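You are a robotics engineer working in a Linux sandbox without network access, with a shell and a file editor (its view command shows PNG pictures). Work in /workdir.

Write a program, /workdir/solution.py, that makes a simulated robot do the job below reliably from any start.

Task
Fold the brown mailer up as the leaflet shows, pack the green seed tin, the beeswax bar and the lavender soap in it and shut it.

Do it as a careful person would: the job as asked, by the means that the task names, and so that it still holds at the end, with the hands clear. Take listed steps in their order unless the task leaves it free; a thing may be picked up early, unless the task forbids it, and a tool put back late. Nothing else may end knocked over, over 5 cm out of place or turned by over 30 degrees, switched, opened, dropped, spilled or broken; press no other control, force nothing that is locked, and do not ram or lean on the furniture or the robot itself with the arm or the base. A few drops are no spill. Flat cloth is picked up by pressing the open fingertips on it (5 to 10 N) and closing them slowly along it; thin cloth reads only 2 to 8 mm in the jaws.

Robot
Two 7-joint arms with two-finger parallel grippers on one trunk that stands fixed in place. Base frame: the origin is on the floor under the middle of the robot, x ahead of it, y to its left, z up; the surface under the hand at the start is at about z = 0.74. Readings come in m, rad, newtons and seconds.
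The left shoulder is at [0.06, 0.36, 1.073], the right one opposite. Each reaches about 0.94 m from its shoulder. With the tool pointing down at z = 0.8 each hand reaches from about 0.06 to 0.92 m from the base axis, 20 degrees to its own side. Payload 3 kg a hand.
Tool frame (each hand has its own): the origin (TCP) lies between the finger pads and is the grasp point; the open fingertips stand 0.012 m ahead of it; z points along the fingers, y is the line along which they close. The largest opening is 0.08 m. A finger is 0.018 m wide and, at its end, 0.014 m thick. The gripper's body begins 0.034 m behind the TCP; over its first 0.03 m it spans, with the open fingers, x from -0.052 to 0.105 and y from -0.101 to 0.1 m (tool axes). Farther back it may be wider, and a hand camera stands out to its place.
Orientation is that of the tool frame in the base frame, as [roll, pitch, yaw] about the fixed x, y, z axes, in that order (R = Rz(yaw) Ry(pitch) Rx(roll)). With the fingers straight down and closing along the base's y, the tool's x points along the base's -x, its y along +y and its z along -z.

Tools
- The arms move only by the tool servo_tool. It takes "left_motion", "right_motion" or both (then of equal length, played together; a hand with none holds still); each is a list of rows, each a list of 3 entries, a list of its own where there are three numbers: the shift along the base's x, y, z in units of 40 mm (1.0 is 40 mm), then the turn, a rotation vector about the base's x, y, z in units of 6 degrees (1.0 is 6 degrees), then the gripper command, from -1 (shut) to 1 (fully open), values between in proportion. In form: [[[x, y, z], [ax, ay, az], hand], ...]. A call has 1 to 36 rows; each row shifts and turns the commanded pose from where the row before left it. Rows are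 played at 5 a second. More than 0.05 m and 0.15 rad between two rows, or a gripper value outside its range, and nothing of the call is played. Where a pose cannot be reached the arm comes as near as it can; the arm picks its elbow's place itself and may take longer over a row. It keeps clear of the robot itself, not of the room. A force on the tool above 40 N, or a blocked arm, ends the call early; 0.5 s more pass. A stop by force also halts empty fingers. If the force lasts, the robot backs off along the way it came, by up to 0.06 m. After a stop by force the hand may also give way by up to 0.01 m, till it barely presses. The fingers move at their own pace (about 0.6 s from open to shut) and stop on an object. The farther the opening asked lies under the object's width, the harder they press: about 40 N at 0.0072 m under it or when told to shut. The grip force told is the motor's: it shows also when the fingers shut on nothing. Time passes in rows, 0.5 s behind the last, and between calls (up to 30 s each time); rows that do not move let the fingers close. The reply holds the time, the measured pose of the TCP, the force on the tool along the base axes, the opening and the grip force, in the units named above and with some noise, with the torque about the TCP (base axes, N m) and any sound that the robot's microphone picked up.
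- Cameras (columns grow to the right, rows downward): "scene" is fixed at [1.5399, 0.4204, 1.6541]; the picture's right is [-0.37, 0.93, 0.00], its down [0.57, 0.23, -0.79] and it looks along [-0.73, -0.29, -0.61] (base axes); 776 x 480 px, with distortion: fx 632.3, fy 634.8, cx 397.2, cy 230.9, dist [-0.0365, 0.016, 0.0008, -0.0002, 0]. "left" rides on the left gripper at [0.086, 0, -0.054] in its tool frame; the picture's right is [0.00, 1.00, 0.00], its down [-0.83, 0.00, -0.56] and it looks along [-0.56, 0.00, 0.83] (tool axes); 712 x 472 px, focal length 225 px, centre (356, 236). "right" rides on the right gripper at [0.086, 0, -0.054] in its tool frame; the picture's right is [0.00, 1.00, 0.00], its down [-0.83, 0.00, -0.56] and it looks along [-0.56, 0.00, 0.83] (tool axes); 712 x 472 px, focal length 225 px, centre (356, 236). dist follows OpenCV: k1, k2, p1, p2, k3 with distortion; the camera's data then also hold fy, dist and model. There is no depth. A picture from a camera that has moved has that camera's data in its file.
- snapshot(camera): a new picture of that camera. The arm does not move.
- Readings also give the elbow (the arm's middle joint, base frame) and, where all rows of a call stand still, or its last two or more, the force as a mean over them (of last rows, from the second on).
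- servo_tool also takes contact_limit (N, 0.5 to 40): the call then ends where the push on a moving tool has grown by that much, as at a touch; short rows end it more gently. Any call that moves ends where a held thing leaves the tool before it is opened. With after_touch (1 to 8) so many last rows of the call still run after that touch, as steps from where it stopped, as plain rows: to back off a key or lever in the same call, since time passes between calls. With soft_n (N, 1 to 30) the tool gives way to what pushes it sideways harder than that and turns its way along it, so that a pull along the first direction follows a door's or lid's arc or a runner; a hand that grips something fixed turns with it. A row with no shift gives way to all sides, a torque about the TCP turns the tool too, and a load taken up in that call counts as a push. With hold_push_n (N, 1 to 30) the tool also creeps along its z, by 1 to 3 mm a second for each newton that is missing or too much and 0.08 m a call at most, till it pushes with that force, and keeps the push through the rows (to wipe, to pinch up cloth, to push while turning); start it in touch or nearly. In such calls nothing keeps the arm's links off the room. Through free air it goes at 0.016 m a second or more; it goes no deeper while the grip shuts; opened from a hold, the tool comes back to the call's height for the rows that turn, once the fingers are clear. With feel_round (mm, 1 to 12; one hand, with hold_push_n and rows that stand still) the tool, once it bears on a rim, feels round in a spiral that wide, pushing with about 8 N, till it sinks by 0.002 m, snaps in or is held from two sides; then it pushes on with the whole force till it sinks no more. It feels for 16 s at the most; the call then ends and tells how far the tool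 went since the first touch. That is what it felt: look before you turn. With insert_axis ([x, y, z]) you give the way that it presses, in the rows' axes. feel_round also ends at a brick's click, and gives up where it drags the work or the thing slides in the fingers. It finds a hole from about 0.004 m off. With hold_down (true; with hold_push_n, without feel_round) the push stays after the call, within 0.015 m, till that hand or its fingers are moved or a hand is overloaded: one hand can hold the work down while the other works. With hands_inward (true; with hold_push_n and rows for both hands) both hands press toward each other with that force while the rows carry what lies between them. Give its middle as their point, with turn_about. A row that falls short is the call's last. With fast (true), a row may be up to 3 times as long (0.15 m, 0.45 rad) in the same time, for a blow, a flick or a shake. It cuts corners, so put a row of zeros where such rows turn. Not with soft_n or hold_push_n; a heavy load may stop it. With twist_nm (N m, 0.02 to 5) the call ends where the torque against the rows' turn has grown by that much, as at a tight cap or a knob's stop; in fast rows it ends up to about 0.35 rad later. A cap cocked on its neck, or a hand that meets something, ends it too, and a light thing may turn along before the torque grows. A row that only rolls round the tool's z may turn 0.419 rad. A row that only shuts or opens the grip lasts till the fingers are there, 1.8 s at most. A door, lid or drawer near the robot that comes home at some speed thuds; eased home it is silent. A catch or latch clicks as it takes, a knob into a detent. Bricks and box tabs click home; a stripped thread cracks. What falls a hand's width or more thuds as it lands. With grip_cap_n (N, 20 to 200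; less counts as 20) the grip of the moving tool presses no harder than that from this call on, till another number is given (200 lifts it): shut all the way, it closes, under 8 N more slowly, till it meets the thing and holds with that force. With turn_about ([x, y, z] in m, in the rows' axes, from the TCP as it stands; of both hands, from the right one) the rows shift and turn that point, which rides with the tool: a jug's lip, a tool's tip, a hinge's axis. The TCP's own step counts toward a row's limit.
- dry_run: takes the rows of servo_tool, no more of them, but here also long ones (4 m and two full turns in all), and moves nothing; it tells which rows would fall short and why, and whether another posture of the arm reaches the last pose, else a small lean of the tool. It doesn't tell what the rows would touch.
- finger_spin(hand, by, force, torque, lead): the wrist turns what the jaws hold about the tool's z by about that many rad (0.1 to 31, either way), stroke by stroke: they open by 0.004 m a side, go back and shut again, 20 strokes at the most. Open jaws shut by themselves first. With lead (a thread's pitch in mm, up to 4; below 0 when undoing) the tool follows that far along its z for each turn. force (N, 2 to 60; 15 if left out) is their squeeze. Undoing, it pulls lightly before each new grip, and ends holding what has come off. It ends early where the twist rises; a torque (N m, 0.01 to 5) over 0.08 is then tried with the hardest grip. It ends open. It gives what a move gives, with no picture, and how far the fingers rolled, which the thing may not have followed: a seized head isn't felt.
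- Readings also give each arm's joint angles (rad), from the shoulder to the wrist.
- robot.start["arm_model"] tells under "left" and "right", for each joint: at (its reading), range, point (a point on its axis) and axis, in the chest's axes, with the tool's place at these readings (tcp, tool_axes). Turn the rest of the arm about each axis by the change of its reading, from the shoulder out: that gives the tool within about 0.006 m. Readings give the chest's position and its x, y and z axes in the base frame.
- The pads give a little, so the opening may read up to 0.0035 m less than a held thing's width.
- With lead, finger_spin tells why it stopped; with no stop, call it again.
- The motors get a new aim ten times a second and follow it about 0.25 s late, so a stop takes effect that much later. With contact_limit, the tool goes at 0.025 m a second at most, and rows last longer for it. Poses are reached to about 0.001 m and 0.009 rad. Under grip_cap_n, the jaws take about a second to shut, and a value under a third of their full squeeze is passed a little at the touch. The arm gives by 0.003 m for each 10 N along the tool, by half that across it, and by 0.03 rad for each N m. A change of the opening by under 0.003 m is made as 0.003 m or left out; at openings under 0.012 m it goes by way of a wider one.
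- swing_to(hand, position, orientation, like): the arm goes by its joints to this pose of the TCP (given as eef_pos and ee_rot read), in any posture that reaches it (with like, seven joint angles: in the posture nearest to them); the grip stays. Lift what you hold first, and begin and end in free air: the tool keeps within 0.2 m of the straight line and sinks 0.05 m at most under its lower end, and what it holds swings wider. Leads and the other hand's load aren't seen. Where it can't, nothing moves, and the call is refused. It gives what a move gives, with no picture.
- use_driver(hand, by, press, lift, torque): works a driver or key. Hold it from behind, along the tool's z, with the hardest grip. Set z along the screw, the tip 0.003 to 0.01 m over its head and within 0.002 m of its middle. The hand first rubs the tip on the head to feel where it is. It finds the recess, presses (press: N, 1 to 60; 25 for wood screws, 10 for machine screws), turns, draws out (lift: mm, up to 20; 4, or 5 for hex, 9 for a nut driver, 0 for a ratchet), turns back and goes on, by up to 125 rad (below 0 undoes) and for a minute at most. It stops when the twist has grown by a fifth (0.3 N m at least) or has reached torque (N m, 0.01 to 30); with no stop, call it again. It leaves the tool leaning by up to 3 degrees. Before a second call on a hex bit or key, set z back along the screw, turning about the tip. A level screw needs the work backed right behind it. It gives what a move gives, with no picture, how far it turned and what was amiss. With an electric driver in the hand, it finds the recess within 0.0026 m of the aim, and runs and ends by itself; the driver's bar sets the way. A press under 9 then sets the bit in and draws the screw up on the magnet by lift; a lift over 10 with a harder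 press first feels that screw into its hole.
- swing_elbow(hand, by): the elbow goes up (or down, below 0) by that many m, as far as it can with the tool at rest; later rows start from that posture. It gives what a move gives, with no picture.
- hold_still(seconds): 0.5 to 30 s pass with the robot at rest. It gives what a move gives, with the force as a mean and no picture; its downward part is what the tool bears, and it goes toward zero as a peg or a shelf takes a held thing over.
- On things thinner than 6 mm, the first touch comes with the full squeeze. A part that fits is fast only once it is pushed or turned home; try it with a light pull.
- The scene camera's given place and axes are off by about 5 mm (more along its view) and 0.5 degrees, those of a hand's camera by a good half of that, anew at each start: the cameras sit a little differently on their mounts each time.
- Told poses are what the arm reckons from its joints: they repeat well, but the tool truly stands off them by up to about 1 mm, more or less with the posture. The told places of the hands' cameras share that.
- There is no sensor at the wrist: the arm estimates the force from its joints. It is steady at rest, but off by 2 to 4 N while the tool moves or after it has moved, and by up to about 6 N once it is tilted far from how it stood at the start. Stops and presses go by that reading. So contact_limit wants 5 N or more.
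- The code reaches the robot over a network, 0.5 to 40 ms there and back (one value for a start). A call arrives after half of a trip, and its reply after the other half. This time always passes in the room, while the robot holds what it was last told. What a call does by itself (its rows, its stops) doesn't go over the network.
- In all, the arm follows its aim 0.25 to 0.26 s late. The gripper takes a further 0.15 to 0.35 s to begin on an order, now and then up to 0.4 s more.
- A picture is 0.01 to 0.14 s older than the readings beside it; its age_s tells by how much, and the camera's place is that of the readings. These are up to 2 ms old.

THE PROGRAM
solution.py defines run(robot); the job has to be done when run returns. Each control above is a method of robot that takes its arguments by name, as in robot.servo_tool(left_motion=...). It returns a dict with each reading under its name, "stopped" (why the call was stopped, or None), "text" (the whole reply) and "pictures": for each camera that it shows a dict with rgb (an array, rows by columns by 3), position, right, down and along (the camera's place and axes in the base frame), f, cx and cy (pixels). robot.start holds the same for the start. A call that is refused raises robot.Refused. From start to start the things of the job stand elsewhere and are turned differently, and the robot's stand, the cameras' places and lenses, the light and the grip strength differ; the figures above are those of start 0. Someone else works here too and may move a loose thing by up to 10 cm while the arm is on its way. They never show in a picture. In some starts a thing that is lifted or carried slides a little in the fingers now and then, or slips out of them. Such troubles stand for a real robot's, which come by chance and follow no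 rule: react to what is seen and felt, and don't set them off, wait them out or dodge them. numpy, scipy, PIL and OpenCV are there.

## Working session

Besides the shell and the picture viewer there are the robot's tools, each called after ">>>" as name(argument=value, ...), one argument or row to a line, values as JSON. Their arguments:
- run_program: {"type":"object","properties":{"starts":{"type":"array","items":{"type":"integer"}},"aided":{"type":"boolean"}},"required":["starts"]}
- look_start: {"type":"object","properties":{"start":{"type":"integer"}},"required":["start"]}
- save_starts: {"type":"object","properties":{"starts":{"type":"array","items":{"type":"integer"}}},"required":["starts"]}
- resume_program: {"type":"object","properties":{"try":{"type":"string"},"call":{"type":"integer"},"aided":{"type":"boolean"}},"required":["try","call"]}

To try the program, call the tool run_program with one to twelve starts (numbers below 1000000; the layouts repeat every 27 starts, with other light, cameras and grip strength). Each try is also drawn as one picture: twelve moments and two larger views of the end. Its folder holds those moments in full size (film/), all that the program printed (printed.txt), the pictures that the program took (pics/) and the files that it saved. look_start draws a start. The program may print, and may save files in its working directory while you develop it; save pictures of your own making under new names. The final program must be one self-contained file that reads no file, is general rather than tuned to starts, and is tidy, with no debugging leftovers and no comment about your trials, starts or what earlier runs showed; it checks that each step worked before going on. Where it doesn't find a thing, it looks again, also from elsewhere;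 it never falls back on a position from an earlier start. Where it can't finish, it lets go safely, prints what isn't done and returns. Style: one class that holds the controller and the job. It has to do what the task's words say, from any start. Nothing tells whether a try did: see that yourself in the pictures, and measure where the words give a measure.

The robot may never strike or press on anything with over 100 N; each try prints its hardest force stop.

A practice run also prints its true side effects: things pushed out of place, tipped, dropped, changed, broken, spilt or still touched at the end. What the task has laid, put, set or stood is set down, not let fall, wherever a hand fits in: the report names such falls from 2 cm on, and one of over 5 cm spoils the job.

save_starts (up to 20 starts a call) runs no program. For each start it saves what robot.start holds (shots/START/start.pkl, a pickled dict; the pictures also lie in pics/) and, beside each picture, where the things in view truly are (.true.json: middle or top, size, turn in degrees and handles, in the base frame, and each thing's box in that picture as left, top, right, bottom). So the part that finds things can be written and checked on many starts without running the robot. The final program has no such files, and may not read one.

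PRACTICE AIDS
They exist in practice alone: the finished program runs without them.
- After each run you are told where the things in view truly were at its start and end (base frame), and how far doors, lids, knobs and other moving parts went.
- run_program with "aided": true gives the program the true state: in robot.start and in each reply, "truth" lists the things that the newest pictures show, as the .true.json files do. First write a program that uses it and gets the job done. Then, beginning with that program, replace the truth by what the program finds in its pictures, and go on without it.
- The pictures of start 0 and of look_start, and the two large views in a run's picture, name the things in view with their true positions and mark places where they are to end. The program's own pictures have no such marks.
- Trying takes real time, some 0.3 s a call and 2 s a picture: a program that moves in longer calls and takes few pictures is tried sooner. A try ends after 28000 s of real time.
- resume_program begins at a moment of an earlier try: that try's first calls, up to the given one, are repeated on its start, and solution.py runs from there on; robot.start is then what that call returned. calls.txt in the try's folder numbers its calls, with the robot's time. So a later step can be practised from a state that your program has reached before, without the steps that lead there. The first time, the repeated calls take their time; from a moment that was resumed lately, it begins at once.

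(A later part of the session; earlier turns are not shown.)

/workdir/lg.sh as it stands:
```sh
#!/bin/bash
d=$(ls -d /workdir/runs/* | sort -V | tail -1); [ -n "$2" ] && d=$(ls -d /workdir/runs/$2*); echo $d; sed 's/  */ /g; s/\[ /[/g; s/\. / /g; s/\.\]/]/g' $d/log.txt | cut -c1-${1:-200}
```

```bash
cd /workdir && ./lg.sh 230 074_start0 | sed -n '/^ 116 /,/^ 132 /p;/^ 205 /,/^ 222 /p' | cut -c1-200; ./lg.sh 200 074_start0 | sed -n '/step 9 /,/step 10 /p' | sed 's/<tried:1777//; s/ F\[[^]]*\]//g' | cut -c1-170
```

```text
 116 147s lay_out:1322<tried:1777 r [92.1 -36.5 4.1] e[-2.7 2.3 3.6] F[-1.5 3.9 6.6] g0.0 x=564 y=65 
 119 LOOK look:909<lay_out:1324<tried:1777 1s [188, 187, -10] moved [1.3 4.3 0.4] ERR [1.1 1.2 -0.2] 
 120 151s travel:521<push_round:1360<lay_out:1320 l [159.9 -76.1 50.2] e F[-0.4 -0 1.4] g55.4 
 121 152s travel:529<push_round:1360<lay_out:1320 l [160.6 -76 50.2] e[0.8 -0 -0.1] F[0.3 0 1.7] g3.2 
 122 155s push_round:1361<lay_out:1320<tried:1777 l [139.9 -88.6 0.4] e[78 81.6 -89.9] F[-0.1 0.1 -0.1] g0.6 | r [12 32.6 4 ] e[-1.7 1.1 3.5] F[1 2.3 1.7] g0.0 x=572 y=61 yaw=169 STOP stopped in row 1
TROUBLE RuntimeError('stopped in row 11 (left hand): the force on the tool passed its limit at 40 N (the readings are from after the stop); the commanded pose is now the measured one') move:420<go:431
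-- laying the blank out: x=572 y=61 yaw=169 tinX=294 tinY=-58 barX=337 barY=-140 soapX=295 soapY=110 leafletX=482 leafletY=-362 est [564.9 66.4 174.7 -0.1 0.8 -1.1 0.1 0 0.1 -0.6 0.7 0.2 -0.8 0.2 1.2 
 123 156s recover:1756<recover:1899<tried:1777 l [140 -88.7 0.2] e[0.1 -0.1 -0.2] F[0 -0.1 0 ] g0.0 | r [11.9 32.5 4.1] e[-0.1 -0.1 0.1] F[1 2.1 0.5] g0.0 
 124 157s wait:451<recover:1757<recover:1899 l [140 -88.6 0.2] e[0.1 0 -0.2] F[0.2 -0.1 0 ] g0.0 | r [11.8 32.4 4.1] e[-0.2 -0.2 0.1] F[0.9 1.9 0.3] g0.0 
 125 158s grip:448<let_go:474<recover:1764 r [11.8 32.4 4.1] e[-0.2 -0.2 0.1] F[0.9 1.8 0.3] g0.0 
 126 160s let_go:475<recover:1764<recover:1899 r [10.9 43.4 82.6] e[-0.3 -0.5 -0.6] F[0.5 0 1.1] g0.0 
 127 161s grip:448<let_go:476<recover:1764 r [10.9 43.1 82.9] e[-0.3 -0.8 -0.3] F[0.4 0.1 1.2] g0.0 
 128 162s grip:448<let_go:474<recover:1764 l [140 -88.6 0.2] e[0.1 0 -0.2] F[0 0 -0.1] g0.0 
 129 164s let_go:475<recover:1764<recover:1899 l [140.9 -88.8 79.8] e[0.9 -0.1 -0.6] F[-0.3 -0.6 1.2] g0.0 
 130 164s grip:448<let_go:476<recover:1764 l [140.2 -87.6 80.3] e[0.2 1.1 -0.1] F[0 -0.1 1.1] g0.0 
 131 166s rise:445<recover:1768<recover:1899 r [10.4 43.2 212.9] e[-0.8 -0.6 -0.3] F[0.7 -0.1 -0.4] g0.0 
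 132 169s rise:445<recover:1768<recover:1899 l [140.3 -88.9 210.3] e[0.2 -0.2 -0.1] F[-0.3 0.8 0.5] g0.0 
 205 258s travel:521<rub_front_up:1381<fold_front:1401 r [29.6 -129.6 60.7] e F[-0.3 -0.4 -0.2] g0.0 
 208 LOOK look:909<rub_front_up:1382<fold_front:1401 1s [133, -31] moved [-0.2 -0.1 -0.1] ERR [0.4 0.8 -0.4] 
 209 261s rub_front_up:1383<fold_front:1401<tried:1777 r [30.3 -129.6 7.9] e[0.3 -0.1 -0.3] F[-1 -0.9 1.5] g0.0 
 210 262s rub_front_up:1384<fold_front:1401<tried:1777 r [30.4 -129.8 -0.1] e[0.4 -0.3 2.7] F[-2.9 -1.5 7.9] g0.0 
 211 264s rub_front_up:1386<fold_front:1401<tried:1777 r [31 -121.6 0.4] e[1 -4.1 0.3] F[0.7 -8.6 1 ] g0.0 
 212 268s rub_front_up:1389<fold_front:1401<tried:1777 r [31.6 -110.9 31.8] e[1.6 -5.4 -0.7] F[1.2 -10.9 0.8] g0.0 fw=33 y=-12 
 213 272s wait:451<rub_front_up:1390<fold_front:1401 l [-24.6 13.5 6.1] e[0.3 1.5 7.9] F[-4.5 5.4 18.3] g0.1 | r [31.7 -110.7 32.2] e[1.7 -5.2 -0.3] F[1.1 -10.5 1.4] g0.0 
 214 275s rub_front_up:1391<fold_front:1401<tried:1777 r [30.1 -130.7 56.8] e[0.1 -0.2 -0.1] F[-0.8 -0.4 0.8] g0.0 fw=14 
 215 278s travel:521<fold_front:1406<tried:1777 r [30.2 -131.8 52.5] e F[-0.2 0 0.6] g0.0 
 216 279s fold_front:1407<tried:1777 r [29.7 -131.3 2.2] e[-0.3 0.2 0.3] F[-0.3 0 -0.2] g0.0 
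 217 282s fold_front:1408<tried:1777 l [-23.2 15.1 8.1] e[1.6 3.1 9.9] F[-1.2 3.8 6.1] g0.1 | r [32.7 -101.8 28.7] e[2.7 -73.6 0.1] F[1.7 -3.7 -1 ] g0.0 fw=28 bw=3 x=564 y=-8 yaw=4 tilt=3 STOP stopped
 218 284s fold_front:1408<tried:1777 l [-23.2 13.8 6 ] e[1.7 1.8 7.8] F[-2.3 7.6 25.1] g0.1 fw=36 bw=0 tilt=0 
 219 288s fold_front:1408<tried:1777 r [29.5 -27.6 30.9] e[-0.5 0.6 2.2] F[-1.1 -2.2 4.1] g0.0 fw=131 
 220 295s wait:451<fold_front:1409<tried:1777 l [-23 13.7 6 ] e[1.8 1.7 7.8] F[-1.6 6.8 24 ] g0.1 | r [29.5 -27.4 30.7] e[-0.5 0.8 2 ] F[-1 -1.9 3.5] g0.0 
 221 299s fold_front:1410<tried:1777 r [29 -105.5 73.3] e[-1 1.5 -1.4] F[-1.4 -0.6 0.5] g0.0 fw=76 
 222 301s lift_off:467<fold_front:1412<tried:1777 l [-25.9 11.4 78.3] e[-1.1 -0.5 -1.7] F[1 0.2 1.5] g0.0 y=-10 
== step 9 locking a side wall at call 418
 419 706s travel:521<take_hold:1210<roll_side:1552 l [-73.1 -54.7 102.8] e g0.0 
 420 708s travel:529<take_hold:1210<roll_side:1552 l [-73.7 -53.5 103.4] e[-0.2 0.7 0.1] g36.0 
 423 LOOK look:909<take_hold:1211<roll_side:1552 1s [251, 248] moved [-0.4 -0.6 0.1] ERR [0.5 0.6 -0.2] liw=4
 424 709s take_hold:1212<roll_side:1552 l [-73.5 -53.4 68.8] e[-0 -0.3 0.5] g36.0 
 425 711s take_hold:1213<roll_side:1552 l [-56.6 -51.9 38.9] e[-0.6 0.5 0.9] g36.0 
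 426 713s grip:448<take_hold:1215<roll_side:1552 l [-56.5 -51.8 38.9] e[-0.5 0.6 0.9] g2.9 
 427 715s travel:521<roll_side:1561 r [231.2 -21.5 109.3] e g0.0 
 430 LOOK look:909<roll_side:1562 1s [189, 189] moved [0.2 0.7 0.6] ERR [0.1 0.7 -0.1] liw=4
 431 717s roll_side:1564 l [-63.2 -51.4 44.1] e[-0.2 0.6 0.2] g2.9 | r [231.9 -22.9 38.6] e[0.3 -0.9 -0.7] g0.0 y=76 tilt=10 
 432 722s roll_side:1566 l [-56.4 -52.1 38.8] e[-0.6 -0 0.8] g2.9 | r [170.8 -23.2 81.4] e[-0.2 -1.2 -0.4] g0.0 row=46 rwt=10 riw=9 tilt=0 
 433 726s roll_side:1569 r [55.3 -0.9 71.5] e[0.1 -0.9 -0.1] g0.0 row=91 rwt=67 riw=11 
 434 732s wait:451<roll_side:1570 l [-56.5 -51.9 38.8] e[-0.7 0.1 0.8] g2.9 | r [55.5 -0.9 71.5] e[0.3 -0.9 -0.1] g0.0 
 435 735s roll_side:1571 r [174.7 -1.1 89.7] e[-0.5 -1.1 -0.7] g0.0 row=51 rwt=37 riw=2 
 436 736s roll_side:1575 r [201.3 -1.1 84.4] e[-0.3 -1.1 -0.4] g54.5 
 437 737s grip:448<roll_side:1576 r [201.2 -1 84.4] e[-0.4 -1 -0.4] g54.5 
 438 741s roll_side:1577 r [85.2 -1.3 69.8] e[0.1 -1.3 0.3] g54.5 row=91 rwt=63 riw=7 
 439 743s roll_side:1578 r [69.7 -0.8 54 ] e[-0.4 -0.8 0.4] g54.5 rwt=84 
 440 744s insist:1605<roll_side:1580 r [70.2 -1.2 40.9] e[-0.4 -1.2 0.2] g54.5 rwt=98 riw=11 
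 441 745s grip:448<roll_side:1581 r [70 -1.3 41.4] e[-0.7 -1.3 0.7] g51.7 y=74 
 442 746s insist:1605<roll_side:1580 r [75.3 -1.3 30.8] e[-0.2 -1.3 0.8] g51.5 riw=29 
 443 748s grip:448<roll_side:1581 r [74.8 -1.3 30 ] e[-0.7 -1.3 0 ] g41.9 rbe=96 riw=33 
 444 748s insist:1605<roll_side:1580 r [80.2 -0.6 24.5] e[-0.3 -0.6 0.5] g41.6 rfe=96 riw=43 
 445 750s grip:448<roll_side:1581 r [79.7 -0.7 24 ] e[-0.8 -0.7 0 ] g31.8 rbe=94 riw=48 
 446 750s insist:1605<roll_side:1580 r [84.2 -0.8 21.4] e[-0.8 -0.8 0.4] g31.9 rfe=94 riw=56 
 447 752s grip:448<roll_side:1581 r [84.4 -0.7 21.6] e[-0.6 -0.7 0.6] g23.1 rfe=90 rbe=90 riw=62 
 448 752s insist:1605<roll_side:1580 r [86.2 -1.9 21.7] e[-2.3 -1.9 0.7] g23.0 row=89 
 449 754s grip:448<roll_side:1581 r [88.1 -1.2 22.3] e[-0.4 -1.2 1.3] g15.7 rwt=76 riw=95 
 450 754s insist:1605<roll_side:1582 r [89.4 -0.9 20.4] e[-1.1 -0.9 -0.6] g14.7 rwt=70 riw=105 STOP stopped in row 1 (right hand): the held thing left the tool; the comma
 451 755s insist:1605<roll_side:1582 r [90.3 -0.8 20.1] e[-0.2 -0.8 -0.9] g14.8 
 452 756s grip:448<roll_side:1583 r [90.5 -0.4 21.4] e[0 -0.4 0.4] g9.2 rwt=73 riw=108 STOP stopped in row 1 (left hand): the force on the tool passed its limit at 40 N (
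TROUBLE RuntimeError('stopped in row 1 (left hand): the force on the tool passed its limit at 40 N (the readings are from after the stop); the commanded pose is now the m
-- locking a side wall: fw=89 bw=89 lid=-22 rfe=90 rbe=90 row=90 rwt=73 riw=108 lfe=89 lbe=89 low=90 lwt=93 liw=86 x=616 y=75 yaw=-92 tinX=294 tinY=-58 barX=337 barY=-140
 453 757s recover:1756<recover:1899 l [-56.3 -51.7 38.9] e[0 0 0] g2.9 | r [90.5 -0.4 21.3] e[-0 -0 -0.1] g9.2 
 454 758s wait:451<recover:1757<recover:1899 l [-56.4 -51.8 38.9] e[-0 -0 -0] g2.9 | r [90.5 -0.4 21.3] e[-0 -0 -0.1] g9.2 
 455 759s grip:448<let_go:474<recover:1764 l [-56.4 -51.8 38.9] e[-0 -0 -0] g18.9 
 456 761s let_go:475<recover:1764<recover:1899 l [-96.9 -53.1 107.3] e[-0.4 -0.1 -0.7] g18.9 
 457 763s grip:448<let_go:476<recover:1764 l [-96.8 -53.1 107.5] e[-0.3 -0 -0.5] g0.0 
 458 764s grip:448<let_go:474<recover:1764 r [90.5 -0.4 21.3] e[-0 -0 -0.1] g25.3 rwt=70 
 459 766s let_go:475<recover:1764<recover:1899 r [90.6 -0.7 101.1] e[-0 -0.3 -0.3] g25.3 
 460 768s grip:448<let_go:476<recover:1764 r [90.6 -0.8 101.2] e[-0 -0.4 -0.2] g0.0 
 461 770s rise:445<recover:1768<recover:1899 l [-96.7 -53.2 237.1] e[-0.2 -0.2 -0.9] g0.0 
 462 772s rise:445<recover:1768<recover:1899 r [90.4 -0.7 230.7] e[-0.2 -0.3 -0.7] g0.0 
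 463 774s travel:521<park:553<recover:1769 l [-196.6 -103.2 314.5] e g0.0 
 464 777s travel:521<park:553<recover:1769 r [203.2 -89.7 314.9] e g0.0 
 467 LOOK look:909<recover:1770<recover:1899 3s [184, -32] moved [-0.1 -0.3 0.2] bw=88 row=142 rwt=-7 ERR [0.7 0.6 0.2] rfe=6 rbe=9 row=52 rwt=-77 riw=-106 liw=4
 468 781s travel:521<take_hold:1210<roll_side:1552 l [-73.2 -52.6 103.4] e g0.0 
 469 782s travel:529<take_hold:1210<roll_side:1552 l [-73.3 -52.6 103.3] e[0.2 -0 -0 ] g36.0 
 472 LOOK look:909<take_hold:1211<roll_side:1552 1s [190, 190, 186] moved [-0.2 -0.2 0 ] ERR [0.4 0.4 0.2] rfe=6 rbe=8 row=52 rwt=-77 riw=-105 liw=4
 473 784s take_hold:1212<roll_side:1552 l [-74 -51 68.2] e[-0.5 0.4 -0.1] g36.0 
 474 786s take_hold:1213<roll_side:1552 l [-55.9 -51.2 37.6] e[0.1 0.2 -0.4] g36.0 
 475 788s grip:448<take_hold:1215<roll_side:1552 l [-56.1 -51.1 37.8] e[-0.1 0.3 -0.2] g2.9 
 476 790s travel:521<roll_side:1573 r [200.5 0.3 160.9] e g0.0 
 477 792s roll_side:1574 r [200.3 0.2 81.3] e[-0.1 0.2 0.1] g0.0 
 478 793s roll_side:1575 r [201.1 0.5 85.3] e[-0.5 0.5 0.5] g54.0 
 479 794s grip:448<roll_side:1576 r [201.1 0.7 85.4] e[-0.5 0.7 0.6] g54.0 
 480 798s roll_side:1577 r [84.9 -0.1 69.9] e[-0.1 -0.1 0.4] g54.0 
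 481 800s roll_side:1578 r [70.2 -0.4 54.2] e[0.2 -0.4 0.6] g54.0 
 482 801s insist:1605<roll_side:1580 r [70 -0.1 40.9] e[-0.6 -0.1 0.2] g54.0 
 483 802s grip:448<roll_side:1581 r [70.3 -0.1 40.8] e[-0.3 -0.1 0.1] g51.0 
 484 804s insist:1605<roll_side:1580 r [75.7 -0 29.9] e[0.2 -0 -0.1] g51.0 
 485 805s grip:448<roll_side:1581 r [75.7 -0.1 30.4] e[0.2 -0.1 0.4] g42.0 
 486 806s insist:1605<roll_side:1580 r [80.5 -0 24.2] e[0 -0 0.2] g42.0 
 487 807s grip:448<roll_side:1581 r [80.5 -0.1 24.1] e[0 -0.1 0.1] g32.1 
 488 808s insist:1605<roll_side:1580 r [84.6 -0.1 21.3] e[-0.4 -0.1 0.3] g32.1 
 489 809s grip:448<roll_side:1581 r [84.7 -0.1 21.3] e[-0.3 -0.1 0.3] g22.0 
 490 809s insist:1605<roll_side:1580 r [88.4 -0.3 20.8] e[-0.1 -0.3 -0.2] g22.0 
 491 810s grip:448<roll_side:1581 r [88.4 -0.3 20.8] e[-0.1 -0.3 -0.2] g15.0 
 492 811s insist:1605<roll_side:1582 r [90.4 -0.2 21 ] e[-0.1 -0.2 0 ] g15.1 riw=106 
 493 812s grip:448<roll_side:1583 r [90.3 -0.3 21.4] e[-0.2 -0.3 0.4] g9.2 riw=110 
 494 814s insist:1605<roll_side:1584 r [89.8 0.5 20.8] e[-0.7 0.5 11.8] g9.2 
 495 816s grip:448<roll_side:1585 r [89.9 0.3 20.7] e[-0.6 0.3 11.7] g24.2 
 496 818s roll_side:1587 r [87.5 -0.2 85.3] e[-0.5 -0.2 0.3] g24.2 
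 497 819s grip:448<roll_side:1588 r [87.5 -0.2 85.3] e[-0.5 -0.2 0.3] g0.0 
 498 820s grip:448<let_go:474<roll_side:1591 l [-56.2 -51.2 37.7] e[-0.2 0.2 -0.3] g30.0 
 499 822s let_go:475<roll_side:1591 l [-81.3 -51.7 80.7] e[-0.3 -0.3 -0.6] g30.0 
 500 824s grip:448<let_go:476<roll_side:1591 l [-81.4 -51.7 80.7] e[-0.4 -0.3 -0.6] g0.0 
 501 825s roll_side:1592 r [88 0.1 68.8] e[-0 0.1 0.8] g0.0 
 502 828s roll_side:1594 r [87.2 0.1 62.4] e[-0.8 0.1 9.4] g0.0 
 503 829s roll_side:1594 r [86.9 0.1 62.3] e[-1.1 0.1 12.8] g0.0 
 504 830s roll_side:1594 r [86.9 0.2 62.2] e[-1.1 0.2 15.7] g0.0 
 505 831s roll_side:1598 r [88.4 -0.6 100 ] e[0.4 -0.6 0 ] g0.0 riw=108 
 506 834s travel:521<park:553<roll_side:1599 r [202.9 -90.4 314.4] e g0.0 
 507 836s travel:521<park:553<roll_side:1599 l [-197.4 -102.1 314.8] e g0.0 
 510 LOOK look:909<roll_side:1600 1s [205, -37] moved [-0.3 1 -0.4] row=89 ERR [0.3 0.8 0.1] rwt=17 riw=-18 liw=4
-- locking a side wall: fw=90 bw=89 lid=-22 rfe=90 rbe=90 row=90 rwt=70 riw=108 lfe=89 lbe=89 low=90 lwt=93 liw=86 x=616 y=75 yaw=-92 tinX=294 tinY=-58 barX=337 barY=-140
 511 839s travel:521<take_hold:1210<roll_side:1552 l [-73.5 -50.3 103.4] e g0.0 
 512 840s travel:529<take_hold:1210<roll_side:1552 l [-73 -51.6 103.4] e[0.5 -0.6 0.1] g36.0 
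 515 LOOK look:909<take_hold:1211<roll_side:1552 1s [215, 216, 209] moved [-0.1 -0.4 0.1] ERR [0.2 0.4 0.2] rwt=12 riw=-18 liw=4
 516 842s take_hold:1212<roll_side:1552 l [-72.9 -50.7 67.7] e[0.6 -0.9 -0.6] g36.0 
 517 845s take_hold:1213<roll_side:1552 l [-55.5 -51.9 37.4] e[0.5 -1.3 -0.6] g36.0 
 518 846s grip:448<take_hold:1215<roll_side:1552 l [-55.8 -51.4 37.7] e[0.2 -0.8 -0.3] g2.9 x=614 
 519 848s travel:521<roll_side:1573 r [200.5 0.6 160.8] e g0.0 
 520 850s roll_side:1574 r [200.4 -0.5 81.4] e[0 -0.5 0.2] g0.0 
 521 851s roll_side:1575 r [201.1 -0.6 84.8] e[-0.5 -0.6 -0 ] g54.0 
 522 852s grip:448<roll_side:1576 r [201 -0.6 84.8] e[-0.6 -0.6 -0 ] g54.0 
 523 856s roll_side:1577 r [85.5 -1 69.9] e[0.5 -1 0.4] g54.0 
 524 858s roll_side:1578 r [70.2 -1.2 53.6] e[0.1 -1.2 -0 ] g54.0 
 525 859s insist:1605<roll_side:1580 r [71.2 -0.3 40.9] e[0.6 -0.3 0.2] g54.0 
 526 860s grip:448<roll_side:1581 r [70.9 -0.4 41 ] e[0.2 -0.4 0.3] g51.1 
 527 862s insist:1605<roll_side:1580 r [75.8 -0.2 30.3] e[0.3 -0.2 0.3] g51.1 
 528 863s grip:448<roll_side:1581 r [75.8 -0.2 30.3] e[0.3 -0.2 0.3] g42.1 
 529 864s insist:1605<roll_side:1580 r [80 -0.5 24.2] e[-0.5 -0.5 0.2] g42.1 riw=107 
 530 865s grip:448<roll_side:1581 r [80.1 -0.5 24.4] e[-0.4 -0.5 0.4] g32.1 
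 531 866s insist:1605<roll_side:1580 r [84.7 -0.4 21.9] e[-0.3 -0.4 0.9] g32.1 
 532 867s grip:448<roll_side:1581 r [84.8 -0.4 21.9] e[-0.2 -0.4 0.9] g22.1 
 533 867s insist:1605<roll_side:1580 r [88.6 -0.8 21.5] e[0.1 -0.8 0.5] g22.1 
 534 868s grip:448<roll_side:1581 r [88.6 -0.8 21.6] e[0.1 -0.8 0.6] g15.1 
 535 869s insist:1605<roll_side:1582 r [90.1 -0.3 21.8] e[-0.4 -0.3 0.8] g15.1 
 536 871s grip:448<roll_side:1583 r [90.5 -0 21.1] e[0 -0 0.1] g9.2 riw=110 
 537 873s insist:1605<roll_side:1584 r [90.2 0.6 20.3] e[-0.3 0.6 11.3] g9.4 rwt=79 riw=102 
 538 875s grip:448<roll_side:1585 r [90.2 0.8 20.2] e[-0.3 0.8 11.2] g24.4 riw=100 heard: click 
 539 877s roll_side:1587 r [87.7 -0.5 86.2] e[-0.3 -0.5 1.2] g24.4 
 540 878s grip:448<roll_side:1588 r [88.1 -0.8 85.5] e[0.1 -0.8 0.5] g0.0 
 541 879s grip:448<let_go:474<roll_side:1591 l [-55.8 -51.5 37.7] e[0.2 -0.9 -0.3] g30.0 
 542 881s let_go:475<roll_side:1591 l [-81.2 -50.9 80.9] e[-0.2 -1.4 -0.4] g30.0 
 543 883s grip:448<let_go:476<roll_side:1591 l [-81.2 -50.9 80.9] e[-0.2 -1.4 -0.4] g0.0 
 544 884s roll_side:1592 r [88.1 -0.9 68.7] e[0.1 -0.9 0.7] g0.0 
 545 886s roll_side:1594 r [86.7 -0.4 60.5] e[-1.3 -0.4 7.5] g0.0 rwt=91 riw=89 
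 546 888s roll_side:1598 r [88.4 -0.6 100.2] e[0.4 -0.6 0.2] g0.0 
 547 890s travel:521<park:553<roll_side:1599 r [203.1 -88.9 314.7] e g0.0 
 548 892s travel:521<park:553<roll_side:1599 l [-196.7 -102.7 315.1] e g0.0 
 551 LOOK look:909<roll_side:1600 1s [209, -58] moved [-1.2 -0.1 -0.4] row=90 ERR [0.6 0.6 -0.1] liw=4
-- locking a side wall: fw=91 bw=89 lid=-22 rfe=90 rbe=90 row=90 rwt=91 riw=89 lfe=89 lbe=89 low=90 lwt=93 liw=86 x=614 y=75 yaw=-92 tinX=294 tinY=-58 barX=337 barY=-140 
== ok locking a side wall tries 3 real 416s
== step 10 folding a wing at call 551
```

```bash
cd /workdir && for s in 25 4 7 12 15 10 3; do echo "## $s"; ./lg.sh 400 074_start$s | grep -E "roll_side:(158[345]|1594)" | sed 's/<tried:1777//; s/STOP.*/STOP/; s/roll_side://; s/insist:1605<//; s/grip:448<//' | cut -d' ' -f4- | cut -c1-120; done
```

```text
## 25
1583 l [-90.3 -0.1 20.8] e[0.2 -0.1 -0.2] F[3 -0.1 0.7] g9.4 liw=109 
1584 l [-90.4 0.8 18.6] e[0.1 0.8 9.6] F[2.6 -7.9 23 ] g9.4 lwt=82 liw=99 heard: click 
1585 l [-90.7 1.4 18.3] e[-0.2 1.4 9.3] F[1.3 -0.3 -0.8] g24.4 
1594 l [-88 0.8 60.3] e[0 0.8 7.3] F[0.7 -4.7 16.4] g0.0 lwt=93 liw=86 
1583 r [90 -0.3 22.7] e[-0.5 -0.3 1.7] F[1.5 -2.8 7.3] g9.4 riw=108 
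1584 r [89.5 -0 21.1] e[-1 -0 12.1] F[7.5 -6.6 24.2] g9.5 row=90 rwt=80 riw=100 heard: click 
1585 r [90.5 0 20.9] e[-0 0 11.9] F[-0.1 -1.3 2.3] g24.5 riw=99 
1594 r [86.8 -0.1 60.4] e[-1.2 -0.1 7.4] F[1.4 -3.6 10.6] g0.0 rwt=90 riw=90 
## 4
1583 l [-89.9 -0.3 22.7] e[0.6 -0.3 1.7] F[4.2 2.6 2.3] g9.3 low=90 lwt=71 liw=109 
1584 l [-89.6 0 22.6] e[0.9 0 13.6] F[-1.6 -7.1 26 ] g9.3 
1585 l [-89.5 -0.3 22.4] e[1 -0.3 13.4] F[1 2.5 0.9] g24.4 lwt=77 liw=102 
1594 l [-86.9 0 60.6] e[1.1 0 7.6] F[-1.8 -4 13.4] g0.0 fw=88 bw=88 lwt=89 liw=90 heard: click 
1583 r [89.8 0.2 21.5] e[-0.7 0.2 0.5] F[1 -0.9 -1.2] g9.3 rwt=71 
1584 r [89.3 1 21.4] e[-1.2 1 12.4] F[4.3 -9.1 21.1] g9.3 
1585 r [89.3 0.8 21.4] e[-1.2 0.8 12.4] F[1.6 -1.1 -1 ] g24.4 rwt=76 riw=103 
1594 r [86.2 0.4 61.7] e[-1.8 0.4 8.7] F[1.8 -5.1 12.4] g0.0 rwt=91 riw=88 heard: click 
## 7
1583 l [-90.7 0.3 22.6] e[-0.2 0.3 1.6] F[1.5 0.3 2.3] g9.4 lwt=71 liw=109 
1584 l [-90.6 1.2 20 ] e[-0.1 1.2 11 ] F[2.2 -6.1 24.1] g9.4 bw=88 lwt=85 liw=96 heard: click 
1585 l [-90.6 0.8 19.9] e[-0.1 0.8 10.9] F[0.2 1.2 0.3] g24.6 y=216 
1594 l [-87.9 1 60.4] e[0.1 1 7.4] F[-0.1 -6.8 17.2] g0.0 lwt=93 liw=86 
1583 r [90.1 0.9 21.5] e[-0.4 0.9 0.5] F[-1.7 0.2 -2 ] g9.4 rwt=71 riw=109 
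1584 r [89.4 1.4 20.3] e[-1.1 1.4 11.3] F[5 -5.9 15.3] g9.4 rwt=80 riw=101 heard: click 
1585 r [89.6 1.5 20.2] e[-0.9 1.5 11.2] F[0.5 -0.3 -3.9] g24.6 riw=99 
1594 r [86.4 0.7 60.2] e[-1.6 0.7 7.2] F[-0.7 -3 10 ] g0.0 row=90 rwt=90 riw=89 
## 12
1583 l [-89.8 0.3 21.5] e[0.7 0.3 0.5] F[0.7 -3.4 3.7] g9.1 liw=110 
1584 l [-89.6 1.2 20.2] e[0.9 1.2 11.2] F[-0.7 -10.1 23.8] g9.5 bw=88 lwt=82 liw=99 heard: click 
1585 l [-89.6 0.7 20.1] e[0.9 0.7 11.1] F[-1.8 -3.2 0.8] g24.3 
1594 l [-87.1 0.8 61 ] e[0.9 0.8 8 ] F[-0.6 -5.8 17.4] g0.0 lwt=90 liw=89 
1583 r [90 0.5 21.1] e[-0.5 0.5 0.1] F[-0.4 -0.5 0.1] g9.5 rwt=82 heard: click 
1584 r [89.4 1 20.9] e[-1.1 1 11.9] F[3.8 -8 22.7] g9.5 
1585 r [89.5 0.9 20.8] e[-1 0.9 11.8] F[-0.6 -0.6 0.4] g24.3 riw=97 
1594 r [86.7 0.5 60.4] e[-1.3 0.5 7.4] F[-0 -5.3 14.6] g0.0 row=90 rwt=92 riw=87 
## 15
1583 l [-90 -0 21.4] e[0.5 -0 0.4] F[4.9 0.5 1.3] g9.5 low=90 lwt=72 liw=108 
1584 l [-90.1 0.8 19.3] e[0.4 0.8 10.3] F[6.2 -7 22.7] g9.5 bw=87 lwt=86 liw=94 heard: click 
1585 l [-89.9 0.4 19.2] e[0.6 0.4 10.2] F[1.3 0.8 -0.3] g24.5 
1594 l [-88 0.1 60.1] e[-0 0.1 7.1] F[1.1 -5.5 15.5] g0.0 lwt=92 liw=87 
1583 r [89.8 -0.9 22.6] e[-0.7 -0.9 1.6] F[-2.1 -1.7 3.2] g9.5 rwt=72 riw=108 
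1584 r [89.2 -0.4 21.3] e[-1.3 -0.4 12.3] F[4.4 -6.4 23.4] g9.5 row=90 rwt=81 riw=99 heard: click 
1585 r [89.1 -0.1 21 ] e[-1.4 -0.1 12 ] F[0.1 -0.3 1.2] g24.5 riw=97 
1594 r [86.5 -1.1 61.3] e[-1.5 -1.1 8.3] F[2.6 -4.2 15.5] g0.0 rwt=91 riw=88 
## 10
1583 l [-90.3 0.3 21.3] e[0.2 0.3 0.3] F[2.5 -2 -0.3] g9.3 liw=109 
1584 l [-90 0.4 19.5] e[0.5 0.4 10.5] F[1.8 -9.5 21.5] g9.6 bw=88 lwt=83 liw=98 heard: click 
1585 l [-89.5 0.4 19.4] e[1 0.4 10.4] F[0.7 -1.2 -1 ] g24.6 fw=87 
1594 l [-88.1 0.6 60.9] e[-0.1 0.6 7.9] F[1.5 -7.1 14.6] g0.0 lwt=91 liw=88 
1583 r [90.3 -0.2 22.6] e[-0.2 -0.2 1.6] F[-0.1 0.4 2.4] g9.3 rwt=71 riw=109 
1584 r [89.4 0.6 21.4] e[-1.1 0.6 12.4] F[5.8 -5.6 22 ] g9.3 row=90 rwt=80 riw=100 heard: click 
1585 r [90 0.4 21.5] e[-0.5 0.4 12.5] F[0.9 -1.3 0 ] g24.3 riw=98 
1594 r [86.3 -0.2 61 ] e[-1.7 -0.2 8 ] F[0.4 -3.4 14.3] g0.0 rwt=91 riw=88 
## 3
1583 l [-90.2 0.3 20.7] e[0.3 0.3 -0.3] F[0.6 -1.3 0.4] g9.2 lwt=71 liw=109 
1584 l [-89.9 0.6 19.4] e[0.6 0.6 10.4] F[-1.1 -8.2 23.6] g9.2 lwt=74 liw=106 
1585 l [-90 0.5 19.3] e[0.5 0.5 10.3] F[0.3 -0.9 0.7] g24.4 lwt=78 liw=102 
1594 l [-87.3 -0 60.3] e[0.7 -0 7.3] F[-0.1 -5.3 15.8] g0.0 fw=88 bw=88 lwt=92 liw=87 heard: click 
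1583 r [89.5 0.5 22.1] e[-1 0.5 1.1] F[-3.9 1 3 ] g9.2 rwt=72 riw=108 
1584 r [89.2 1 20.4] e[-1.3 1 11.4] F[2.1 -7.1 23.6] g9.5 rwt=81 riw=99 heard: click 
1585 r [89.5 1 20.3] e[-1 1 11.3] F[-0.8 -0.6 0.8] g24.4 riw=97 
1594 r [86.1 0.1 60.9] e[-1.9 0.1 7.9] F[-0.1 -3.1 14.8] g0.0 row=90 rwt=91 riw=88 
```

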